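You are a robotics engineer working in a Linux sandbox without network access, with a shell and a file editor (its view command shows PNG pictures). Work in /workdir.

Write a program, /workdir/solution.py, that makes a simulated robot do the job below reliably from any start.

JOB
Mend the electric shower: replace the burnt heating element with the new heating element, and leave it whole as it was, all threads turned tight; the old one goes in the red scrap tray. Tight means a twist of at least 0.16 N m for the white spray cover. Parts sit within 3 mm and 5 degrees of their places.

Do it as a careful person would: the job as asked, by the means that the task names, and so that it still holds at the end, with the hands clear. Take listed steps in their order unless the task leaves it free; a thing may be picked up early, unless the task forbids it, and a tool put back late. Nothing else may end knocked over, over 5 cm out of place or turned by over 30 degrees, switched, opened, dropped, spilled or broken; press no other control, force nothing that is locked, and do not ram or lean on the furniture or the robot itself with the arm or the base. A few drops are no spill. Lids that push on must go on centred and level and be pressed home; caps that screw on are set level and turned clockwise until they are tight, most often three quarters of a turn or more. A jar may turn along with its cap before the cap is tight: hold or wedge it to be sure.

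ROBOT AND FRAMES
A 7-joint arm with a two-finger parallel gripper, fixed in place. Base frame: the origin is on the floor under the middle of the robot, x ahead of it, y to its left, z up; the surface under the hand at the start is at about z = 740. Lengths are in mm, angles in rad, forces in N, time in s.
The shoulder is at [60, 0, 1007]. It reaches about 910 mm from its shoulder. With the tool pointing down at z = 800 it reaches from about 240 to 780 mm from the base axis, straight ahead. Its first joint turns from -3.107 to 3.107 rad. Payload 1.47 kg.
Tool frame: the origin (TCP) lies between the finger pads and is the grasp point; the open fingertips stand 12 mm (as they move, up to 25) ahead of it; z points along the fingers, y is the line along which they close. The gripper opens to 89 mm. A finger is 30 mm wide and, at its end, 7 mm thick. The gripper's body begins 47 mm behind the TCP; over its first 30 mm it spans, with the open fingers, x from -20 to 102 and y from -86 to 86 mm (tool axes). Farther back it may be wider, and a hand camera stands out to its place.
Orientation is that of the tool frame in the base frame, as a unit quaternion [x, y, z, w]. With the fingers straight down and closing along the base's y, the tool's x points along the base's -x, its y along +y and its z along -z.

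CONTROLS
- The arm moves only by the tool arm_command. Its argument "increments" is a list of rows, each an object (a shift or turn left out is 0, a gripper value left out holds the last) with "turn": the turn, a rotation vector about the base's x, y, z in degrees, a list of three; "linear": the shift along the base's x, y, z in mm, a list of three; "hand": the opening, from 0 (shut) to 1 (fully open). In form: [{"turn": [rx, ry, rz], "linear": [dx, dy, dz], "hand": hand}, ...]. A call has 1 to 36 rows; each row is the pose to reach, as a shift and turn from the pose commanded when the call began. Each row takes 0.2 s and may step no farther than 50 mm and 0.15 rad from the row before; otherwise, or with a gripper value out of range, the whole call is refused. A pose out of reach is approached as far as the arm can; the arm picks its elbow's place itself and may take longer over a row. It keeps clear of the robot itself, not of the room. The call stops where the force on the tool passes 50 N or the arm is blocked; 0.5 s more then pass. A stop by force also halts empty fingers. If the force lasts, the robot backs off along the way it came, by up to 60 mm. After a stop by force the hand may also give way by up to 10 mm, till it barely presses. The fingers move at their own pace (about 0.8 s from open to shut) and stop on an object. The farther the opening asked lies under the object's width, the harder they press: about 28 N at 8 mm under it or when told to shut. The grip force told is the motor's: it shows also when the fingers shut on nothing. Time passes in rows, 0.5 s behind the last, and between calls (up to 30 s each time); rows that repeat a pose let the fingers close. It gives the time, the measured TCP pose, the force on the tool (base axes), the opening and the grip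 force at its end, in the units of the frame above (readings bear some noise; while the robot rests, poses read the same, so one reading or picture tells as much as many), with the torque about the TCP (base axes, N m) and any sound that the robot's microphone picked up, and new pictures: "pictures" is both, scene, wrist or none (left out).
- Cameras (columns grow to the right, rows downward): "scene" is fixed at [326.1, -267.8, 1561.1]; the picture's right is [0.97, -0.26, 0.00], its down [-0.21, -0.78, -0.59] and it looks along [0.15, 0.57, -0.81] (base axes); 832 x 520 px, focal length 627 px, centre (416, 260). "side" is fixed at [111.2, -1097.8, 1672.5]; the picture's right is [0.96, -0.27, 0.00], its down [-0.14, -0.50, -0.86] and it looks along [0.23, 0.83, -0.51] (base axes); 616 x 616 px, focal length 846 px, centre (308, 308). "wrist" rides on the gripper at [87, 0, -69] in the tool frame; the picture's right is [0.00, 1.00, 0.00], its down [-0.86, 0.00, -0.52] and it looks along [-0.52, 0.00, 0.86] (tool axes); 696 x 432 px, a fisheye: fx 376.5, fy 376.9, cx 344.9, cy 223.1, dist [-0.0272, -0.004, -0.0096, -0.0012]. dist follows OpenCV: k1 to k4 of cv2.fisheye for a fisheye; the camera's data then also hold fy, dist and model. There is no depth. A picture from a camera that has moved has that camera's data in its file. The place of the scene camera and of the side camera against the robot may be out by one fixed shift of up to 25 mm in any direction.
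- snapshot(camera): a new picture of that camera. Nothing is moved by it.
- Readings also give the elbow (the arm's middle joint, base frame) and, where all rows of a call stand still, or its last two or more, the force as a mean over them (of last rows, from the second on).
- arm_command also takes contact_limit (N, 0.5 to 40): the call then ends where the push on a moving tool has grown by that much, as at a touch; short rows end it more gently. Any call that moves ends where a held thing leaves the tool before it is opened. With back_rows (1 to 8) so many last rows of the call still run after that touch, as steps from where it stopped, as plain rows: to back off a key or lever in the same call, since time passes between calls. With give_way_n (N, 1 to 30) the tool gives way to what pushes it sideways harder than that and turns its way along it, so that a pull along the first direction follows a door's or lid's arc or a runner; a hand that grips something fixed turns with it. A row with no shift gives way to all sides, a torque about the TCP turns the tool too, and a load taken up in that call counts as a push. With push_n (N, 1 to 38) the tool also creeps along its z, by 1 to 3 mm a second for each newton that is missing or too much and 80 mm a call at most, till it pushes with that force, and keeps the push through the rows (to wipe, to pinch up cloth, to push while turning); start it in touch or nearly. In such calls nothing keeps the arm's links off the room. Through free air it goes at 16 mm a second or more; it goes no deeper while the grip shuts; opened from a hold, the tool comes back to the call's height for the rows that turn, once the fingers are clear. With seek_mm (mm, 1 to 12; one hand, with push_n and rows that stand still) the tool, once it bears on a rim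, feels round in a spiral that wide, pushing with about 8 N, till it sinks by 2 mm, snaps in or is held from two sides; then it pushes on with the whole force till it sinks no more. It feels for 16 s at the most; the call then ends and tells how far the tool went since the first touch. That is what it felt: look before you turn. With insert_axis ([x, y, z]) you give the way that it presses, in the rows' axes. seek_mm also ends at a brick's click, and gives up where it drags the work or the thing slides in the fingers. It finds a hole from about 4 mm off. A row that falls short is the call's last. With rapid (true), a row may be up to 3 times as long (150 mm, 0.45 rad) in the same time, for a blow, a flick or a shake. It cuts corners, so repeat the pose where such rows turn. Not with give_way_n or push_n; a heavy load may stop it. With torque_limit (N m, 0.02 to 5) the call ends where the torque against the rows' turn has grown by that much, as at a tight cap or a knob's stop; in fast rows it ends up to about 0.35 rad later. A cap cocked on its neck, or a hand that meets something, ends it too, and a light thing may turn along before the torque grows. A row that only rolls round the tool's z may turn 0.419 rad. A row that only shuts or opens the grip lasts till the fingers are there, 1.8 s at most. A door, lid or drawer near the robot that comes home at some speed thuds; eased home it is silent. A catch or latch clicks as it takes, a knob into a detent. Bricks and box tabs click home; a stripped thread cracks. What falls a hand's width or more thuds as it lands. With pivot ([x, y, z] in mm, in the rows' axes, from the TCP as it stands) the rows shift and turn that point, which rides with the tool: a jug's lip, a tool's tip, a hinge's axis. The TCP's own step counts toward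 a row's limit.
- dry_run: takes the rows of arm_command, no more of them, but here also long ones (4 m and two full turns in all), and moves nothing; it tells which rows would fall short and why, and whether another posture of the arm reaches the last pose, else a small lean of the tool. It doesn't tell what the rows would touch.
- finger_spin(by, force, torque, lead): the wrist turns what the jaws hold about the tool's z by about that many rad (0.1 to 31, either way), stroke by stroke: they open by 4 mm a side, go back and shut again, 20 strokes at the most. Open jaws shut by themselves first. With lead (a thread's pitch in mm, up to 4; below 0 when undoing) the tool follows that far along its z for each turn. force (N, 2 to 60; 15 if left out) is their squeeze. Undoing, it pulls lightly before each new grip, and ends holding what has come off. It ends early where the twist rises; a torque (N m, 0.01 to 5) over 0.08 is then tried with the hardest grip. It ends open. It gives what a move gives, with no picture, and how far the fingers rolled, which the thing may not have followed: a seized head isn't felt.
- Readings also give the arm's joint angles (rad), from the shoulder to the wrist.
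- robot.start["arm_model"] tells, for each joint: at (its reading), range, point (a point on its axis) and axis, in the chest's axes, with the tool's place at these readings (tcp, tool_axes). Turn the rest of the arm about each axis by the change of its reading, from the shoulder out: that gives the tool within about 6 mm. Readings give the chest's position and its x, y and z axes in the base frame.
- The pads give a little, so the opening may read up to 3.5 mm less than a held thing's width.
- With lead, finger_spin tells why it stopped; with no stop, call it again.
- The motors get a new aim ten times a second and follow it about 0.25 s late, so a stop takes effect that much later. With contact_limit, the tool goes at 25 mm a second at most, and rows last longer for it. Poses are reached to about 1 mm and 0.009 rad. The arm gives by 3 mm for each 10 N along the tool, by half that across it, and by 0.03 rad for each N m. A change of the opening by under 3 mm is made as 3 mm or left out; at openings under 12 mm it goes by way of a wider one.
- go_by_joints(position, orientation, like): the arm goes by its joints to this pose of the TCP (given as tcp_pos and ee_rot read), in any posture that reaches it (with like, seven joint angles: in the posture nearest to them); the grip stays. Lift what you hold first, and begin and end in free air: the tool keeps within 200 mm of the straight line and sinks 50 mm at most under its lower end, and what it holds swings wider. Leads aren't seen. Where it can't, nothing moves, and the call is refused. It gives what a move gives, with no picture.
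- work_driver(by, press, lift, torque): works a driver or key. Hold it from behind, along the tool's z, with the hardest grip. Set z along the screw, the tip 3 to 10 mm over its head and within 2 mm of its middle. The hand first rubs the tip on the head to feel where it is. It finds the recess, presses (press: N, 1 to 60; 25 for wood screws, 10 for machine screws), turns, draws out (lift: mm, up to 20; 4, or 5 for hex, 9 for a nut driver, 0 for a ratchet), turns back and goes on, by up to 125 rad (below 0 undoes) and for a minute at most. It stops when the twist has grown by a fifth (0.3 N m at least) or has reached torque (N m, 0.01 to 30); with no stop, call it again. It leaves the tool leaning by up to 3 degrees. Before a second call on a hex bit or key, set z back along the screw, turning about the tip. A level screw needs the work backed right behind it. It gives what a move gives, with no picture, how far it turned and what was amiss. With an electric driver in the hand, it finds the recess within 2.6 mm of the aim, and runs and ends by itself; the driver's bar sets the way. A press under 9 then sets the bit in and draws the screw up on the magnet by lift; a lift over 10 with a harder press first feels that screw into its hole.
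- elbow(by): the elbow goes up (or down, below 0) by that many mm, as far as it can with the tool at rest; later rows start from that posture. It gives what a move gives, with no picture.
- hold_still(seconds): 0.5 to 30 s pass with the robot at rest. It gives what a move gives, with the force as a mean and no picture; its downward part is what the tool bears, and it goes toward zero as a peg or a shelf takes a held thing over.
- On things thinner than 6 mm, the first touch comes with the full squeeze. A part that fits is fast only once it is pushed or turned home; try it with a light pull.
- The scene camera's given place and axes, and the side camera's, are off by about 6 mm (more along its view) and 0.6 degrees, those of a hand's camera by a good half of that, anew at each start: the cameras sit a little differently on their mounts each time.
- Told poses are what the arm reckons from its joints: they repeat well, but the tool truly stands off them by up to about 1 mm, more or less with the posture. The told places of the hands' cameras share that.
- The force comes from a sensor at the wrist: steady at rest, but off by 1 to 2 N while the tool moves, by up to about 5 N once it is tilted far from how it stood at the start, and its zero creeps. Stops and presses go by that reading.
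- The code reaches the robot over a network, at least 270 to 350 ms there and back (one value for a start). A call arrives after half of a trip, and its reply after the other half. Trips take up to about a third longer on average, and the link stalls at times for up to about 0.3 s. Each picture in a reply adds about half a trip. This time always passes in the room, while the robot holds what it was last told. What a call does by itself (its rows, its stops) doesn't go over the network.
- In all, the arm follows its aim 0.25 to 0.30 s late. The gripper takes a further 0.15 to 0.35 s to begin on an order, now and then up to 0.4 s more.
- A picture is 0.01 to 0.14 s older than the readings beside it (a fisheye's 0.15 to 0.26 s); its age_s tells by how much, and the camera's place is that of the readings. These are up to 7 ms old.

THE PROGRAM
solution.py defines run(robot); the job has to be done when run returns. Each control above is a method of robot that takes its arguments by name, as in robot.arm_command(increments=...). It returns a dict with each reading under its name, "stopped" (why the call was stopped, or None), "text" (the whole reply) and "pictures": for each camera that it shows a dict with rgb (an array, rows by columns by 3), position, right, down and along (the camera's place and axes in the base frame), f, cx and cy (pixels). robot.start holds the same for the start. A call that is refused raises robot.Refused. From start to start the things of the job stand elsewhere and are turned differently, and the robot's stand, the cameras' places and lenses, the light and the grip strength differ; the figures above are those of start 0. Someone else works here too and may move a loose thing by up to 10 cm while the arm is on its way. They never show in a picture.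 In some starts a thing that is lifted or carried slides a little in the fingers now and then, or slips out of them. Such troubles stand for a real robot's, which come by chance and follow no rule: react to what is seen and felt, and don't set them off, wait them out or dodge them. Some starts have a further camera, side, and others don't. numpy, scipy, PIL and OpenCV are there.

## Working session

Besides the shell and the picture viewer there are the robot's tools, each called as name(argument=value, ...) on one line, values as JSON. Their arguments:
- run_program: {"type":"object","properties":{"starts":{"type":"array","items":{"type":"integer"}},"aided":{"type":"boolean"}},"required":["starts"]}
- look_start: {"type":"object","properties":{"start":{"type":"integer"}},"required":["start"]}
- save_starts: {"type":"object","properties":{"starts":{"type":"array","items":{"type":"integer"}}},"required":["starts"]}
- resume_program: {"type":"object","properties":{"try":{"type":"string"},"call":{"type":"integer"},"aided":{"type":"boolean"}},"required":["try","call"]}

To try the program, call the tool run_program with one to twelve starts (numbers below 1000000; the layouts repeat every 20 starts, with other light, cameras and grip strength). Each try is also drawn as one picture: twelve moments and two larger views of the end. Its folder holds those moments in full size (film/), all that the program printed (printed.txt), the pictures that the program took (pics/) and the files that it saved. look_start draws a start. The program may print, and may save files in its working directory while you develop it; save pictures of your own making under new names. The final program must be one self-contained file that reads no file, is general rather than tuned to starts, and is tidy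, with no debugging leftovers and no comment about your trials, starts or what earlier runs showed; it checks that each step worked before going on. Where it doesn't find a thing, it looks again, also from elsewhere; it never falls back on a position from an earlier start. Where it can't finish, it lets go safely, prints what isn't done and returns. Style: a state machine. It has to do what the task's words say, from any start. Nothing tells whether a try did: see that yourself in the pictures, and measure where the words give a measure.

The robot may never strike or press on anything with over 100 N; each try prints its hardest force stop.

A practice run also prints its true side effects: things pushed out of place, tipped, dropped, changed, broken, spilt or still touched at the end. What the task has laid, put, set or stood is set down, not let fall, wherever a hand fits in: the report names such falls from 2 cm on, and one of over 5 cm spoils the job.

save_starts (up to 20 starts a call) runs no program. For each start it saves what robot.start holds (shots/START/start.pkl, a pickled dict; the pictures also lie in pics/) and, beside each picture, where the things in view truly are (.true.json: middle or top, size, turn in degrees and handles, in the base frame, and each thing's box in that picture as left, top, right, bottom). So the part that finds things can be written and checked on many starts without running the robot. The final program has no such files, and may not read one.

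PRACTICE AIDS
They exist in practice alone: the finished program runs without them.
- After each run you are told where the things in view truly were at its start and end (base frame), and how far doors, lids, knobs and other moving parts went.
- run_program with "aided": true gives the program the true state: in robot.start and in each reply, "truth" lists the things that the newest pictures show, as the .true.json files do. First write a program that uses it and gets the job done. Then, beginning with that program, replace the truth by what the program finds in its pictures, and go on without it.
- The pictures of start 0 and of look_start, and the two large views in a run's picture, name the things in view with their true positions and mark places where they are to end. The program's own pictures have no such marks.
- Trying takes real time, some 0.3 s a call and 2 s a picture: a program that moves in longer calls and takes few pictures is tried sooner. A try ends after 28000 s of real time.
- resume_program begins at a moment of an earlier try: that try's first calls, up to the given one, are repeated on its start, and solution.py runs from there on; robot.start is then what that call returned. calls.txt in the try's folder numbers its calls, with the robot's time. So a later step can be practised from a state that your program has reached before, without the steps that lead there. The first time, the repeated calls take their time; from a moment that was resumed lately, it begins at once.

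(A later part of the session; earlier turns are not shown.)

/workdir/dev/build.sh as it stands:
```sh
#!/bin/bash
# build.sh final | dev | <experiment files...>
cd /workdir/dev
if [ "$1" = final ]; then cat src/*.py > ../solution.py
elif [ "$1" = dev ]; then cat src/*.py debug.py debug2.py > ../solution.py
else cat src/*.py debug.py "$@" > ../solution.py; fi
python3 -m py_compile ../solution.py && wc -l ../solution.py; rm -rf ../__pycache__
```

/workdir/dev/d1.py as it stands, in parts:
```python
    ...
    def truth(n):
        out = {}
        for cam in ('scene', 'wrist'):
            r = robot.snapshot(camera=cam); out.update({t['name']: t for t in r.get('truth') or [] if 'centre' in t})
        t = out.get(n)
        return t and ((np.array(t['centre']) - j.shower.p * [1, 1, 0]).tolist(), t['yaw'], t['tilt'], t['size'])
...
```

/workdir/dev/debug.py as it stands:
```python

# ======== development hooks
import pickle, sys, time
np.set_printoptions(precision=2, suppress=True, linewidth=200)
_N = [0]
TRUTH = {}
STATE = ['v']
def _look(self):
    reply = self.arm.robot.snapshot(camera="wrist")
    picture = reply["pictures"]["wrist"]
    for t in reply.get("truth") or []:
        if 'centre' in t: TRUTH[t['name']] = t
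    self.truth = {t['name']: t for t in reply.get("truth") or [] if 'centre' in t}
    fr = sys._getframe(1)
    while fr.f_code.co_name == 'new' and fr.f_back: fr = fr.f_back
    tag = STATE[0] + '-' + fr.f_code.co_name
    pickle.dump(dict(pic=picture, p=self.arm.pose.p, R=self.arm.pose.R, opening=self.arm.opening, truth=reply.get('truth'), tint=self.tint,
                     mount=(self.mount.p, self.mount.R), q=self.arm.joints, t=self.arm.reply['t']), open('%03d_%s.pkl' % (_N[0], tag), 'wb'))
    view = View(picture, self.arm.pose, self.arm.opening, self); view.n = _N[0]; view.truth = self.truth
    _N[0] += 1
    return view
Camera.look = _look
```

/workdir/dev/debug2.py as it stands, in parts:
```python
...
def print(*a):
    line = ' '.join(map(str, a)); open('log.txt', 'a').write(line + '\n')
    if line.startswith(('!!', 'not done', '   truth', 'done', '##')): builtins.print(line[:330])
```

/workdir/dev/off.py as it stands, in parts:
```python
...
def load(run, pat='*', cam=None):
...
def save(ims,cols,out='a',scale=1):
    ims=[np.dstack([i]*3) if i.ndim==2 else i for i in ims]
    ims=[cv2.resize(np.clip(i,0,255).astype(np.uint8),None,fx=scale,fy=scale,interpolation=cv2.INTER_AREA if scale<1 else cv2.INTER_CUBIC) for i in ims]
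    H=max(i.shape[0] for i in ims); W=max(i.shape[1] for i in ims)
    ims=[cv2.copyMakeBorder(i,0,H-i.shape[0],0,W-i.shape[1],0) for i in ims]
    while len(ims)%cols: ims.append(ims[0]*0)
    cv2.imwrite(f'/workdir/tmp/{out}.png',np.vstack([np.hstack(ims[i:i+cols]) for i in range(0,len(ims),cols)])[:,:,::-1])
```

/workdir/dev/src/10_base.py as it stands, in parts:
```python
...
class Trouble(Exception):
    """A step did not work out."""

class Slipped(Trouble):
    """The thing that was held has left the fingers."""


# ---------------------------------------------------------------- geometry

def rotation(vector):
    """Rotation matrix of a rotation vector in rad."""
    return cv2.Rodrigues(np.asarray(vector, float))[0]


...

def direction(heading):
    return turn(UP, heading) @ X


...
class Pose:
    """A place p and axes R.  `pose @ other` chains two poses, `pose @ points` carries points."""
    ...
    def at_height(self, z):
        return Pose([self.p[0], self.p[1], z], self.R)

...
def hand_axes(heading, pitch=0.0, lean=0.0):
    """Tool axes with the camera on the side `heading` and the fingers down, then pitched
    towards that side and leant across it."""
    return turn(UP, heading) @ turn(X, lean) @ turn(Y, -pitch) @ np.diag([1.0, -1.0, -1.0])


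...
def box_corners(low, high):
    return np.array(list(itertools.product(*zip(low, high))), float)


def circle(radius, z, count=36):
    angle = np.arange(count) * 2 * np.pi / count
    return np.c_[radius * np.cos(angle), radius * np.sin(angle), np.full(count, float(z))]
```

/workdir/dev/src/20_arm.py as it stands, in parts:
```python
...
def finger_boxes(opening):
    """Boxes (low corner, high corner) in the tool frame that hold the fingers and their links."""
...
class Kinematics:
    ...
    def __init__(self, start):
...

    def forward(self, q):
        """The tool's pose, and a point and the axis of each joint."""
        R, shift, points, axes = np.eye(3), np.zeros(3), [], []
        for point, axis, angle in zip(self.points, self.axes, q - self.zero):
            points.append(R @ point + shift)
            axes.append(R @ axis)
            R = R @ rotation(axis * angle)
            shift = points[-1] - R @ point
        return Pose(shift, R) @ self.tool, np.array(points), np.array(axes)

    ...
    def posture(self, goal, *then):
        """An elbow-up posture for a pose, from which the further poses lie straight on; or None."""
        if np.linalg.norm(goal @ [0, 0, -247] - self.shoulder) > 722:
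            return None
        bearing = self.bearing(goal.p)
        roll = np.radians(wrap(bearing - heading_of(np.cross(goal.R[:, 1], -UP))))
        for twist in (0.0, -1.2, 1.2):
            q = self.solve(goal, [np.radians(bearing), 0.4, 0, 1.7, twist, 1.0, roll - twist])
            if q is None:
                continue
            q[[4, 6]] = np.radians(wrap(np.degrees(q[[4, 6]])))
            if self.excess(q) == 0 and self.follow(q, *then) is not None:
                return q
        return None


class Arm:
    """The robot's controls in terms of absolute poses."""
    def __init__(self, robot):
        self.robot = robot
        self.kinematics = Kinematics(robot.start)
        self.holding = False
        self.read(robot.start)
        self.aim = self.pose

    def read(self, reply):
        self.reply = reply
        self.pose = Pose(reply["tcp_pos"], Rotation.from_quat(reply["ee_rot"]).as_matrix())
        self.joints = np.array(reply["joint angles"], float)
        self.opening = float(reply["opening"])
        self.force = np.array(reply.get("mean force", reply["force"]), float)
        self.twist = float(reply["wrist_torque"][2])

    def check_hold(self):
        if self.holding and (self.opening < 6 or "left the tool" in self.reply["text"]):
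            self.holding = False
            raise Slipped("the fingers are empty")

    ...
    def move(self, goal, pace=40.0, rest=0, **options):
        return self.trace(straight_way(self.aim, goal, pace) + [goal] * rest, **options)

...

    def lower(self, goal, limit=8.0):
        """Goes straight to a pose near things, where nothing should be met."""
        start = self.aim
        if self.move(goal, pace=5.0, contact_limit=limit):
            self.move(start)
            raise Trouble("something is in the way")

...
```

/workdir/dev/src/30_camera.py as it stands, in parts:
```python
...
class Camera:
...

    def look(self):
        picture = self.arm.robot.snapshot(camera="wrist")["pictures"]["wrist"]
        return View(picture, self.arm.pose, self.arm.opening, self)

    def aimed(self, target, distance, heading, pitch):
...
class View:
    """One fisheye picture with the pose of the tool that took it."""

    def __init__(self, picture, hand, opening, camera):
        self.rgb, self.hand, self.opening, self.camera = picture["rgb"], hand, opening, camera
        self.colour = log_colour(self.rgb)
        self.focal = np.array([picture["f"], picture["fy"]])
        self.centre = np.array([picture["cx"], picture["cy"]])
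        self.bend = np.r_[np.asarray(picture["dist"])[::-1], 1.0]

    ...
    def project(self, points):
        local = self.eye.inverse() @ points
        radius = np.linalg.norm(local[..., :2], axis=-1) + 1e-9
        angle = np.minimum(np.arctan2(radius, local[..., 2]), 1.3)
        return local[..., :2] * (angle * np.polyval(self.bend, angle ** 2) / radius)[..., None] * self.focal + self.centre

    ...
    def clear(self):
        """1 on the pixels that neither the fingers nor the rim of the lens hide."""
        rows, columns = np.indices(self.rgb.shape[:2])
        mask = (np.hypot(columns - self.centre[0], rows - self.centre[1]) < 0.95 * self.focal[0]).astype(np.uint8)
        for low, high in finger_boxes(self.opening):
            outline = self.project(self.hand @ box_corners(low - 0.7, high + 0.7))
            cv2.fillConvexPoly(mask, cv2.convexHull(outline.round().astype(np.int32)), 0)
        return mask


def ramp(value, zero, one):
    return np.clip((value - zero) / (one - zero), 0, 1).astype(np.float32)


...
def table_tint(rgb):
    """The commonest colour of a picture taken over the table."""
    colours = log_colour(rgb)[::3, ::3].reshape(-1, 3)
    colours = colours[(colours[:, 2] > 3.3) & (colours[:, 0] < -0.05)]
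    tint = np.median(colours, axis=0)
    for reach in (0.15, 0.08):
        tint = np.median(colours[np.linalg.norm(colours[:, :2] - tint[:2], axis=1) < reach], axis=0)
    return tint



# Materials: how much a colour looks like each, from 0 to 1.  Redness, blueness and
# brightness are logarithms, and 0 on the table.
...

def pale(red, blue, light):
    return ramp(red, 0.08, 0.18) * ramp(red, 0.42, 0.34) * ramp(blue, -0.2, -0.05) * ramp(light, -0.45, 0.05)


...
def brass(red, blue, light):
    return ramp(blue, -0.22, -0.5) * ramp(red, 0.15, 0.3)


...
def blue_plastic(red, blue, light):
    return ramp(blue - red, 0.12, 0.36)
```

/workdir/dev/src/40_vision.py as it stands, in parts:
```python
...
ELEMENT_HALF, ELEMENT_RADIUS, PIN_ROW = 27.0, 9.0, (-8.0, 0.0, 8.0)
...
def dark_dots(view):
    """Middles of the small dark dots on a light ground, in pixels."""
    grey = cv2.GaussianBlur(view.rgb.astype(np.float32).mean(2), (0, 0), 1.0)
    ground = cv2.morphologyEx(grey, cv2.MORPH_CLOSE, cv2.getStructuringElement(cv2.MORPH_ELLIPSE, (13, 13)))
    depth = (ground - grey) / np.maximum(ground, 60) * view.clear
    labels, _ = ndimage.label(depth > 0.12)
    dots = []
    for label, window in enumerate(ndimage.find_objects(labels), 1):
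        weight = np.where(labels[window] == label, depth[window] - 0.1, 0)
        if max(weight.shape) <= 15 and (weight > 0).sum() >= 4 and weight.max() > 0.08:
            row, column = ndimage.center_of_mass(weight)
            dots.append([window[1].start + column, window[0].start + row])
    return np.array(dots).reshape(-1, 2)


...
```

View /workdir/tmp/a.png

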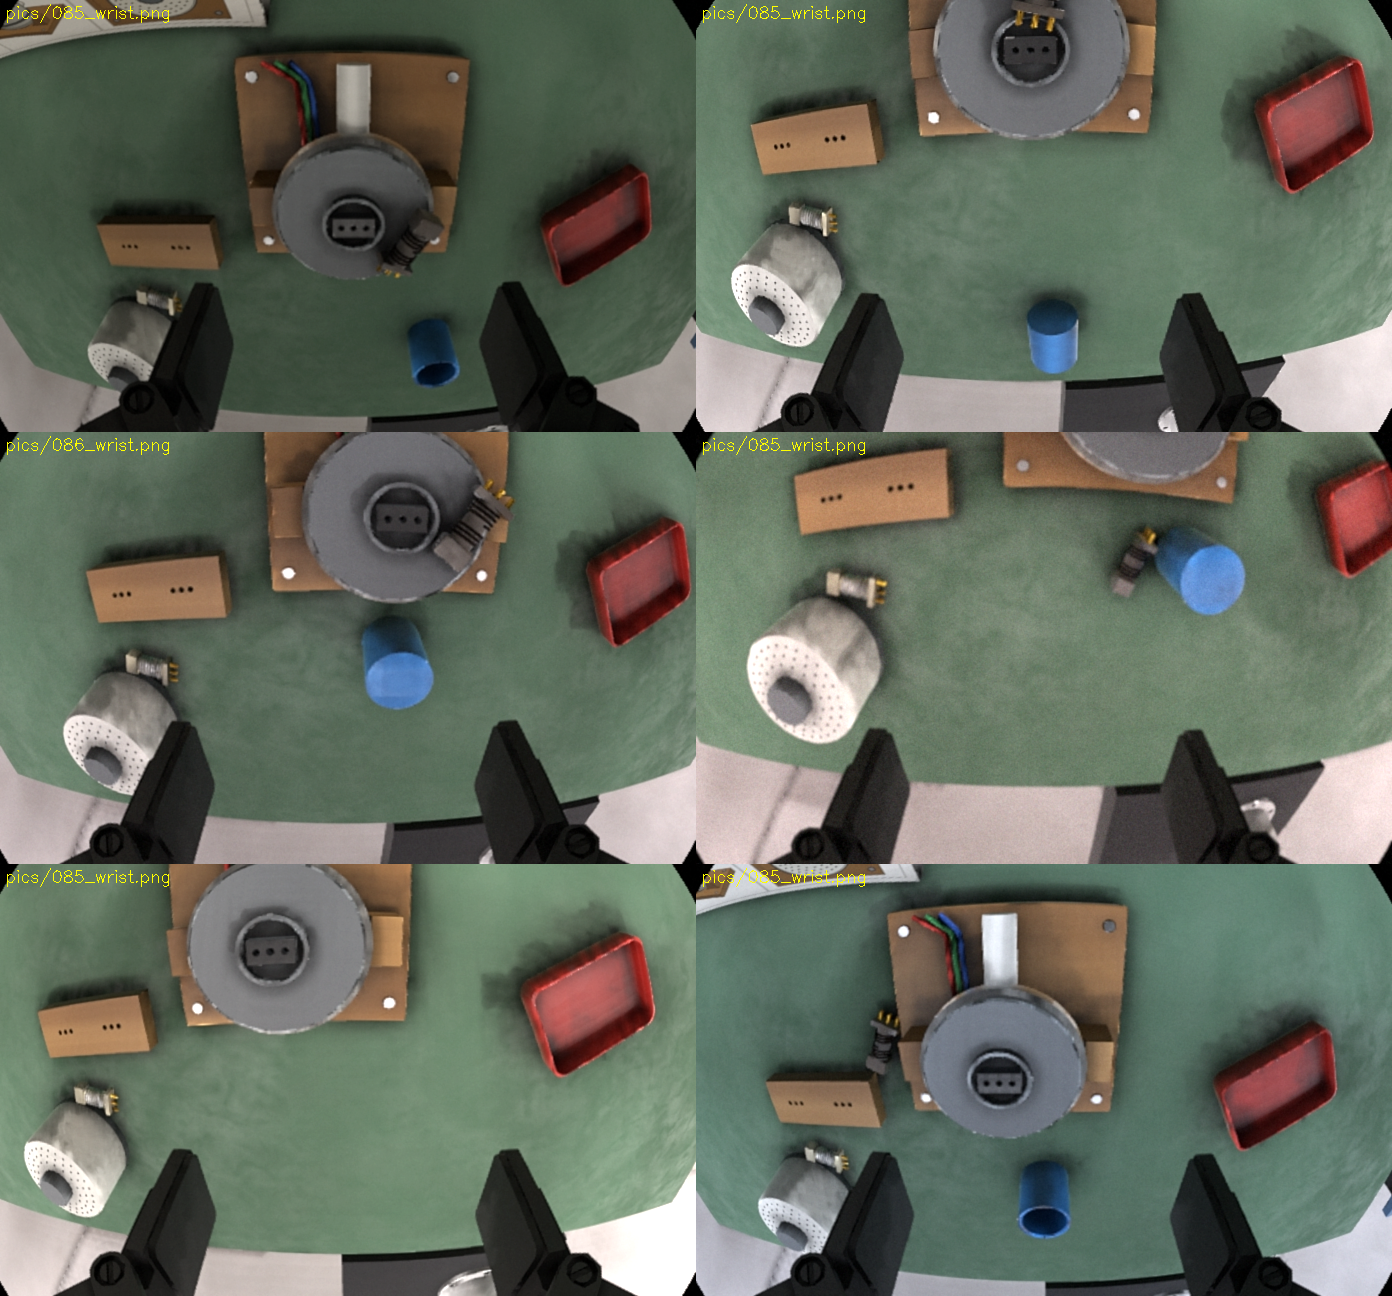

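```bash
cd /workdir/dev; cat > p1.py <<'E'
from off import *
ims=[]
for run in sys.argv[1:]:
    v=load(run,'plug_new-plug_new')[0]
    t=v.truth['new heating element']; print(t['centre'],t['tilt'], v.hand.p)
    Y0=round(t['centre'][1]/50)*50
    S=5; c=v.project(np.array([570,Y0,826.])).astype(int); x0,y0=c[0]-55,c[1]-60
    im=cv2.resize(np.clip(v.rgb[y0:y0+130,x0:x0+110]*1.4,0,255).astype(np.uint8),None,fx=S,fy=S,interpolation=cv2.INTER_CUBIC)
    def mark(P,col):
        for p in v.project(np.array(P,float)): cv2.circle(im,tuple(((p-[x0,y0]+.5)*S).round().astype(int)),2,col,-1)
    mark([[570,Y0+y,819] for y in PIN_ROW],(255,0,0))
    mark([np.array(t['centre'])+[0,y,-27] for y in PIN_ROW],(0,255,0))
    for p in dark_dots(v): cv2.circle(im,tuple(((p-[x0,y0]+.5)*S).round().astype(int)),2,(0,255,255),-1)
    ims.append(im)
    b=brass(*np.moveaxis(v.colour-v.camera.tint,2,0))[y0:y0+130,x0:x0+110]
    ims.append(cv2.resize(b*255,None,fx=S,fy=S,interpolation=cv2.INTER_NEAREST))
save(ims,4,scale=0.7)
E
python3 p1.py 033_start6 033_start9 033_start12 033_start3
```

```text
[573.0, 250.0, 852.0] 2 [551.1 250.2 886.5]
[571.0, 49.0, 855.0] 1 [551.2  49.1 884.5]
[571.0, 251.0, 855.0] 0 [551.3 250.5 888. ]
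[570.0, 401.0, 854.0] 1 [551.3 400.2 884. ]
```

View /workdir/tmp/a.png

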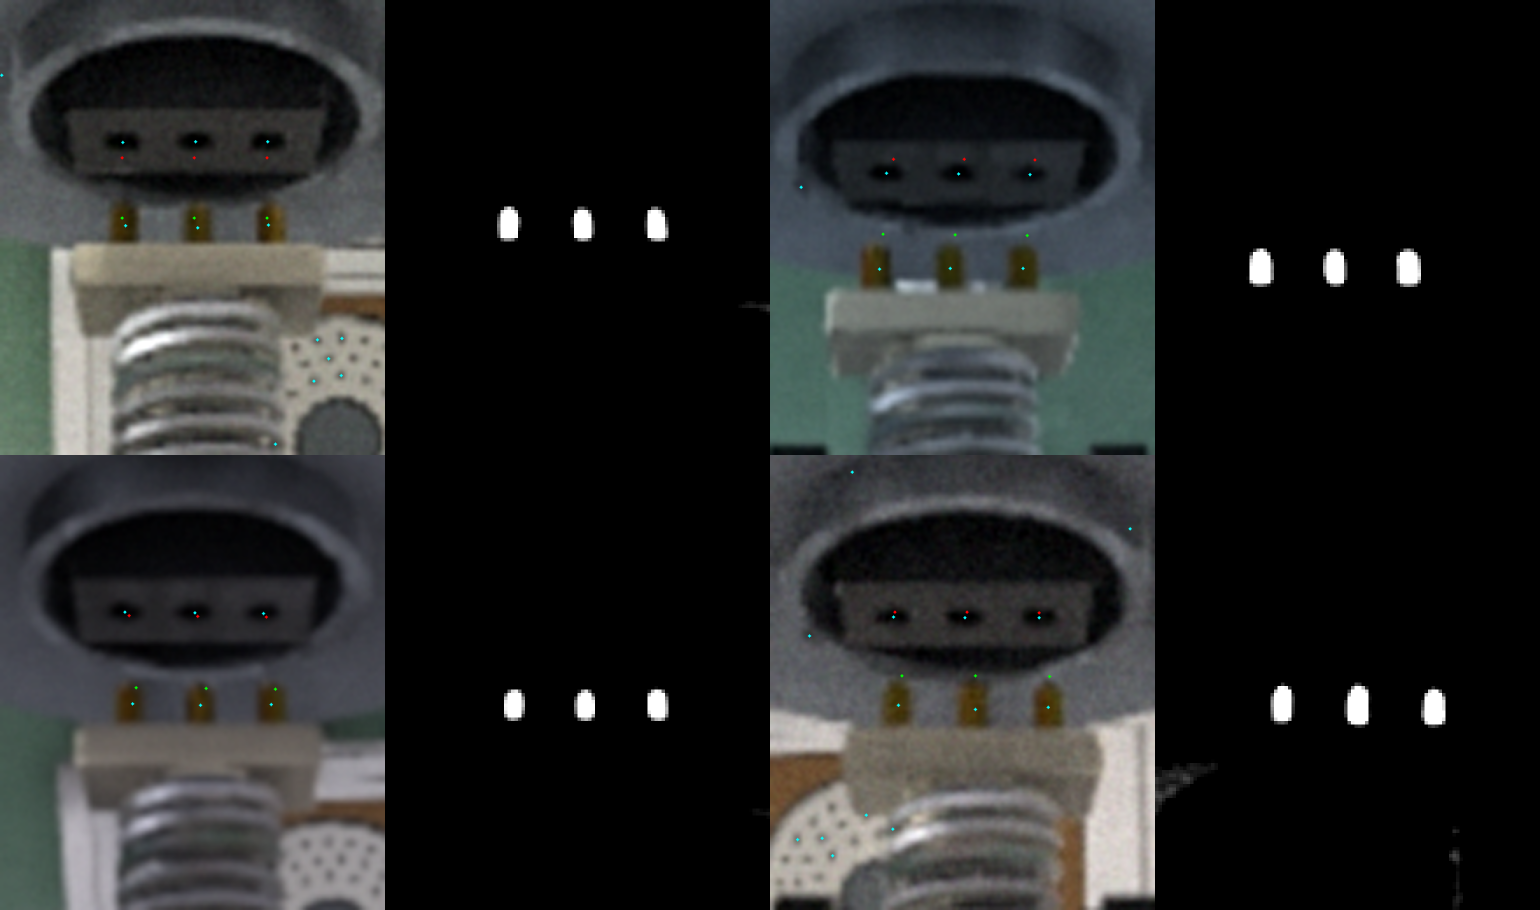

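```bash
cd /workdir/runs; for r in 031_*; do echo $r $(cat $r/printed.txt | tr '\n' ' ' | cut -c1-150); done; cat ../dev/mont.py; ls 031_start102/pics
```

```text
031_start102 DROP white spray cover d 47 out ([-20.0, -13.0, 849.0], 66.0, 18, [113.0, 113.0, 95.0])
031_start122 DROP white spray cover d 56 in ([221.0, -583.0, 797.0], 150.0, 90, [113.0, 113.0, 95.0])
031_start142 Traceback (most recent call last): File "<frozen runpy>", line 203, in _run_module_as_main File "<frozen runpy>", line 88, in _run_code File "/o
031_start162 DROP white spray cover d 119 in ([-175.0, -58.0, 787.0], 92.0, 0, [113.0, 113.0, 95.0])
031_start182 DROP white spray cover d 24 out ([14.0, -18.0, 849.0], 108.0, 16, [113.0, 113.0, 95.0])
031_start202 DROP white spray cover d 92 out ([-1105.0, 29.0, 47.0], 96.0, 0, [113.0, 113.0, 95.0])
031_start22 DROP white spray cover d 111 out ([-347.0, 205.0, 797.0], 47.0, 90, [113.0, 113.0, 95.0])
031_start222 Traceback (most recent call last): File "<frozen runpy>", line 203, in _run_module_as_main File "<frozen runpy>", line 88, in _run_code File "/o
031_start242 Traceback (most recent call last): File "<frozen runpy>", line 203, in _run_module_as_main File "<frozen runpy>", line 88, in _run_code File "/o
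031_start42 DROP white spray cover d 121 out ([342.0, -503.0, 50.0], 107.0, 152, [113.0, 113.0, 95.0])
031_start62 Traceback (most recent call last): File "<frozen runpy>", line 203, in _run_module_as_main File "<frozen runpy>", line 88, in _run_code File "/o
031_start82 Traceback (most recent call last): File "<frozen runpy>", line 203, in _run_module_as_main File "<frozen runpy>", line 88, in _run_code File "/o
import sys, pickle, numpy as np, cv2
def load(f):
    if f.endswith('.pkl'): return pickle.load(open(f,'rb'))['pic']['rgb'][:,:,::-1].copy()
    return cv2.imread(f)
def mont(files, cols=2, scale=1.3, crop=None, out='/workdir/tmp/a.png', gain=1.3):
    ims=[]
    for f in files:
        im=load(f) if isinstance(f,str) else f
        if crop: im=im[crop[1]:crop[3],crop[0]:crop[2]]
        im=cv2.resize(im,None,fx=scale,fy=scale,interpolation=cv2.INTER_CUBIC)
        im=np.clip(im*gain,0,255).astype(np.uint8)
        if isinstance(f,str): cv2.putText(im,'/'.join(f.split('/')[-2:])[-28:],(5,18),0,0.55,(0,255,255),1)
        ims.append(im)
    H=max(i.shape[0] for i in ims); W=max(i.shape[1] for i in ims)
    ims=[cv2.copyMakeBorder(i,0,H-i.shape[0],0,W-i.shape[1],0) for i in ims]
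    while len(ims)%cols: ims.append(ims[0]*0)
    cv2.imwrite(out,np.vstack([np.hstack(ims[i:i+cols]) for i in range(0,len(ims),cols)]))
if __name__=='__main__':
    import argparse
    p=argparse.ArgumentParser(); p.add_argument('f',nargs='+'); p.add_argument('-c',type=int,default=2); p.add_argument('-s',type=float,default=1.3); p.add_argument('-r',type=int,nargs=4); p.add_argument('-o',default='/workdir/tmp/a.png'); p.add_argument('-g',type=float,default=1.3)
    a=p.parse_args(); mont(a.f,a.c,a.s,a.r,a.o,a.g)
000_scene.json
000_scene.png
000_side.json
000_side.png
000_wrist.json
000_wrist.png
058_scene.json
058_scene.png
059_wrist.json
059_wrist.png
```

```bash
cd /workdir/dev; tail -5 ../runs/033_start7/calls.txt | cut -c1-200; tail -4 ../runs/034_start302/calls.txt | cut -c1-250; cat > x1.py <<'E'
def run(robot):
    a = Arm(robot); print(a.pose.p, a.joints, a.reply['elbow'])
    goal = Pose([420, 120, 1000], hand_axes(16, 31))
    def rows(poses): return [{"linear": s[:3].tolist(), "turn": np.degrees(s[3:]).tolist()} for s in map(a.aim.step_to, poses)]
    r = robot.dry_run(increments=rows([a.aim.at_height(1000), goal])); print({k: v for k, v in r.items() if k != 'pictures'})
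    r = robot.dry_run(increments=rows([a.aim.at_height(1000), Pose([120, 0, 1000], goal.R), Pose([1200, 0, 1000], goal.R)])); print({k: v for k, v in r.items() if k != 'pictures'})
    a.read(robot.elbow(by=400)); print(a.pose.p, a.joints, a.reply['elbow'], a.reply['text'][-300:])
    a.aim = a.pose
    a.move(a.aim.at_height(1000)); print(a.pose.p, a.joints, a.reply['elbow'])
    a.move(goal); print(a.pose.p, a.joints, a.reply['elbow'])
    a.read(robot.elbow(by=400)); print(a.pose.p, a.joints, a.reply['elbow'], a.reply['text'][-300:])
E
./build.sh x1.py
```

```text
154 362.0 s arm_command
155 363.2 s arm_command
156 365.1 s arm_command
157 366.0 s snapshot
158 366.5 s snapshot
196 442.2 s arm_command
197 444.0 s arm_command
198 447.1 s arm_command
199 447.4 s snapshot
1375 ../solution.py
```

resume_program(try="033_start7", call=156)

```text
start 7: the program ran to its end; ended at 373 s after 6 calls; force stops 0; side effects: none; picture: runs/035_start7/film.png
truly, at the start (base frame, mm): new heating element middle [618.0, 399.0, 749.0], turned 88.0 degrees; white spray cover middle [570.0, 300.0, 850.0], turned -90.0 degrees; red scrap tray top [559.0, 86.0, 744.0], turned -123.0 degrees; red scrap tray middle [559.0, 86.0, 754.0], turned -123.0 degrees
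truly, at the end (base frame, mm): new heating element middle [339.0, 92.0, 749.0], turned -2.0 degrees; blue chamber cup middle [359.0, 470.0, 771.0], turned -90.0 degrees; white spray cover middle [369.0, 375.0, 787.0], turned 149.0 degrees; burnt heating element middle [559.0, 81.0, 753.0], turned -20.0 degrees; red scrap tray top [559.0, 86.0, 744.0], turned -123.0 degrees; red scrap tray middle [559.0, 86.0, 754.0], turned -123.0 degrees
[347.5  90.8 824.2] [-1.95  0.5   2.17  2.79 -0.62  0.75  0.81] [57.9, -122.0, 1279.0]
{'stopped': None, 'text': 'every row is in reach', 'every row is in reach': ''}
{'stopped': None, 'text': "would fall short: row 2, 3 (row 2: the arm would meet the robot's body; short by 83.0 mm and 0.209 rad; no clear posture reaches the last pose from here)", 'would fall short': "row 2, 3 (row 2: the arm would meet the robot's body; short by 83.0 mm and 0.209 rad; no clear posture reaches the last pose from here)"}
[347.4  90.7 823.9] [-2.24  0.38  2.49  2.81 -0.37  0.66  0.62] [42.0, -73.1, 1294.9] -0.04, -0.02, -0.02]
opening: 88.8
grasp_force: 0.1
joint angles: [-2.244, 0.375, 2.492, 2.812, -0.374, 0.663, 0.621]
elbow: [42.0, -73.1, 1294.9]
out of reach, approached as far as the arm can: row 1
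chest position: [0.0, -0.1, 1007.2]
chest axes: [[1.0, 0.0, 0.0], [0.0, 1.0, 0.0], [0.0, 0.0, 1.0]]
[347.1  91.1 999.9] [-2.26  0.69  2.69  2.48 -0.3   1.31  0.64] [-18.0, -131.0, 1263.1]
[ 420.   120.3 1000. ] [-2.29  0.79  2.65  2.72 -0.67  0.68  0.54] [-38.0, -147.9, 1246.0]
[419.9 120.1 999.9] [-2.66  0.72  2.98  2.76 -0.25  0.57  0.23] [-72.0, -79.2, 1262.1] -0.09, -0.11, -0.02]
opening: 88.8
grasp_force: 0.1
joint angles: [-2.658, 0.717, 2.985, 2.759, -0.251, 0.567, 0.23]
elbow: [-72.0, -79.2, 1262.1]
out of reach, approached as far as the arm can: row 1
chest position: [0.0, -0.1, 1007.2]
chest axes: [[1.0, 0.0, 0.0], [0.0, 1.0, 0.0], [0.0, 0.0, 1.0]]
```

```bash
cd /workdir/dev; cp -r src src_v1; cp debug.py debug_v1.py; python3 - <<'E'
def sub(f, old, new):
    s=open(f).read(); assert s.count(old)==1, (f, old, s.count(old)); open(f,'w').write(s.replace(old,new))

# ---- base
sub('src/10_base.py', '''def direction(heading):''', '''def aligning(vector, target):
    """The least rotation that turns one unit vector into another."""
    axis = np.cross(vector, target)
    sine = np.linalg.norm(axis) + 1e-12
    return rotation(axis / sine * np.arctan2(sine, vector @ target))


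def direction(heading):''')
sub('src/10_base.py', '''

class Slipped(Trouble):
    """The thing that was held has left the fingers."""
''', '')

# ---- arm
sub('src/20_arm.py', '''            raise Slipped("the fingers are empty")''', '''            raise Trouble("the part has slipped from the fingers")''')
sub('src/20_arm.py', '''    def forward(self, q):''', '''    def wrist_distance(self, pose):
        return float(np.linalg.norm(pose @ [0, 0, -247] - self.shoulder))

    def forward(self, q):''')
sub('src/20_arm.py', '''        if np.linalg.norm(goal @ [0, 0, -247] - self.shoulder) > 722:''', '''        if self.wrist_distance(goal) > 722:''')
sub('src/20_arm.py', '''    def lower(self, goal''', '''    def swing(self, goal, posture):
        """Goes by the joints to a pose in free air, and into a posture."""
        self.read(self.robot.go_by_joints(position=goal.p.tolist(), like=posture.tolist(),
                                          orientation=Rotation.from_matrix(goal.R).as_quat().tolist()))
        self.aim = self.pose
        self.check_hold()

    def lower(self, goal''')

# ---- camera
sub('src/30_camera.py', '''    def look(self):
        picture = self.arm.robot.snapshot(camera="wrist")["pictures"]["wrist"]
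        return View(picture, self.arm.pose, self.arm.opening, self)
''', '''    def look(self, load=()):
        """A view; the points of a load in the hand count as hiding what is behind them."""
        picture = self.arm.robot.snapshot(camera="wrist")["pictures"]["wrist"]
        return View(picture, self.arm.pose, self.arm.opening, self, load)
''')
sub('src/30_camera.py', '''    def __init__(self, picture, hand, opening, camera):
        self.rgb, self.hand, self.opening, self.camera = picture["rgb"], hand, opening, camera
''', '''    def __init__(self, picture, hand, opening, camera, load=()):
        self.rgb, self.hand, self.camera = picture["rgb"], hand, camera
        self.hiding = [box_corners(low - 0.7, high + 0.7) for low, high in finger_boxes(opening)] + [load]
''')
sub('src/30_camera.py', '''        """1 on the pixels that neither the fingers nor the rim of the lens hide."""''', '''        """1 on the pixels that neither the fingers, their load nor the rim of the lens hide."""''')
sub('src/30_camera.py', '''        for low, high in finger_boxes(self.opening):
            outline = self.project(self.hand @ box_corners(low - 0.7, high + 0.7))
''', '''        for points in filter(len, self.hiding):
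            outline = self.project(self.hand @ points)
''')
sub('src/30_camera.py', '''    return tint



# Materials''', '''    return tint


# Materials''')
sub('src/30_camera.py', '''def pale(red, blue, light):
    return ramp(red, 0.08, 0.18) * ramp(red, 0.42, 0.34) * ramp(blue, -0.2, -0.05) * ramp(light, -0.45, 0.05)
''', '''def grey(red, blue, light):
    return ramp(red, 0.08, 0.18) * ramp(red, 0.42, 0.34) * ramp(blue, -0.2, -0.05) * ramp(light, -1.5, -1.2)


def pale(red, blue, light):
    return grey(red, blue, light) * ramp(light, -0.45, 0.05)
''')
sub('src/30_camera.py', '''    return ramp(blue - red, 0.12, 0.36)
''', '''    return ramp(blue - red, 0.12, 0.36)

''')
sub('src/40_vision.py', '''    grey = cv2.GaussianBlur(view.rgb.astype(np.float32).mean(2), (0, 0), 1.0)
    ground = cv2.morphologyEx(grey, cv2.MORPH_CLOSE, cv2.getStructuringElement(cv2.MORPH_ELLIPSE, (13, 13)))
    depth = (ground - grey) /''', '''    level = cv2.GaussianBlur(view.rgb.astype(np.float32).mean(2), (0, 0), 1.0)
    ground = cv2.morphologyEx(level, cv2.MORPH_CLOSE, cv2.getStructuringElement(cv2.MORPH_ELLIPSE, (13, 13)))
    depth = (ground - level) /''')
E
grep -n "Slipped\|\.opening" src/30_camera.py src/40_vision.py src/55_scout.py; python3 - <<'E'
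import pickle,json,glob
L=pickle.load(open('/workdir/dev/layouts.pkl','rb'))
print(type(L)); k=list(L)[0] if isinstance(L,dict) else 0; print(L[k])
E
grep -h "release\|touch" ../runs/033_start3/log.txt | head -20
```

```text
src/30_camera.py:17:        return View(picture, self.arm.pose, self.arm.opening, self, load)
<class 'dict'>
{'new heating element': {'name': 'new heating element', 'centre': [483.0, 226.0, 754.0], 'size': [26.0, 18.0, 54.0], 'yaw': -98.0, 'tilt': 105, 'foot_top_z': [738.0, 770.0], 'box': [413, 281, 449, 304]}, 'white spray cover': {'name': 'white spray cover', 'centre': [570.0, 150.0, 850.0], 'size': [113.0, 113.0, 95.0], 'yaw': -90.0, 'tilt': 0, 'foot_top_z': [802.0, 897.0], 'box': [465, 242, 553, 340]}, 'red scrap tray': {'name': 'red scrap tray', 'top': [458.0, 16.0, 744.0], 'size': [124.0, 84.0], 'yaw': -60.0}, 'element board': {'name': 'element board', 'centre': [510.0, 340.0, 749.0], 'size': [130.0, 50.0, 18.0], 'yaw': -90.0, 'tilt': 0, 'foot_top_z': [740.0, 758.0], 'box': [404, 201, 455, 273]}}
   touch -1.3 [567.8 403.3 920.9] F [-0.4  0.2  0.9]
   touch 0.1 [340.5 531.  844.7] F [0.1 0.2 0.4]
   release spray cover [340.5 531.  844.7] T 0.0
   touch 0.0 [570.1 400.2 895.9] F [-0.3  0.1  1.1]
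   touch 0.8 [317.2 129.8 795.1] F [-0.2  0.   0.6]
   release blue cup [317.2 129.8 795.1] T -0.01
   touch 0.1 [569.8 399.4 889. ] F [-0.4  0.   0.8]
   touch -4.8 [400.5 299.7 775.8] F [ 0.  -0.2  0.6]
   release burnt heating element [400.5 299.7 775.8] T -0.03
   touch -0.6 [593.5 632.6 767.8] F [-0.3  0.1  1. ]
   touch -0.7 [539.4 150.  770.3] F [-0.3  0.3  0.3]
   release new heating element [539.4 150.  770.3] T 0.04
   touch -0.5 [538.6 139.8 766.2] F [-0.5  0.1  0.8]
   touch -0.5 [551.5 435.8 866.9] F [-0.2  0.1  0.6]
   release new heating element [550.9 400.2 869.1] T -0.08
   touch 1.2 [570.6 399.6 890.2] F [0.  0.5 0.8]
   touch -0.1 [570.7 399.8 888.9] F [-0.1  0.1  0.8]
   touch -0.5 [571.  399.7 867.1] F [ 0.2 -0.2  0.8]
   release blue cup [571.  399.7 867.1] T -0.01
   touch 1.3 [570.1 400.1 897.2] F [-0.3  0.3  0.5]
```

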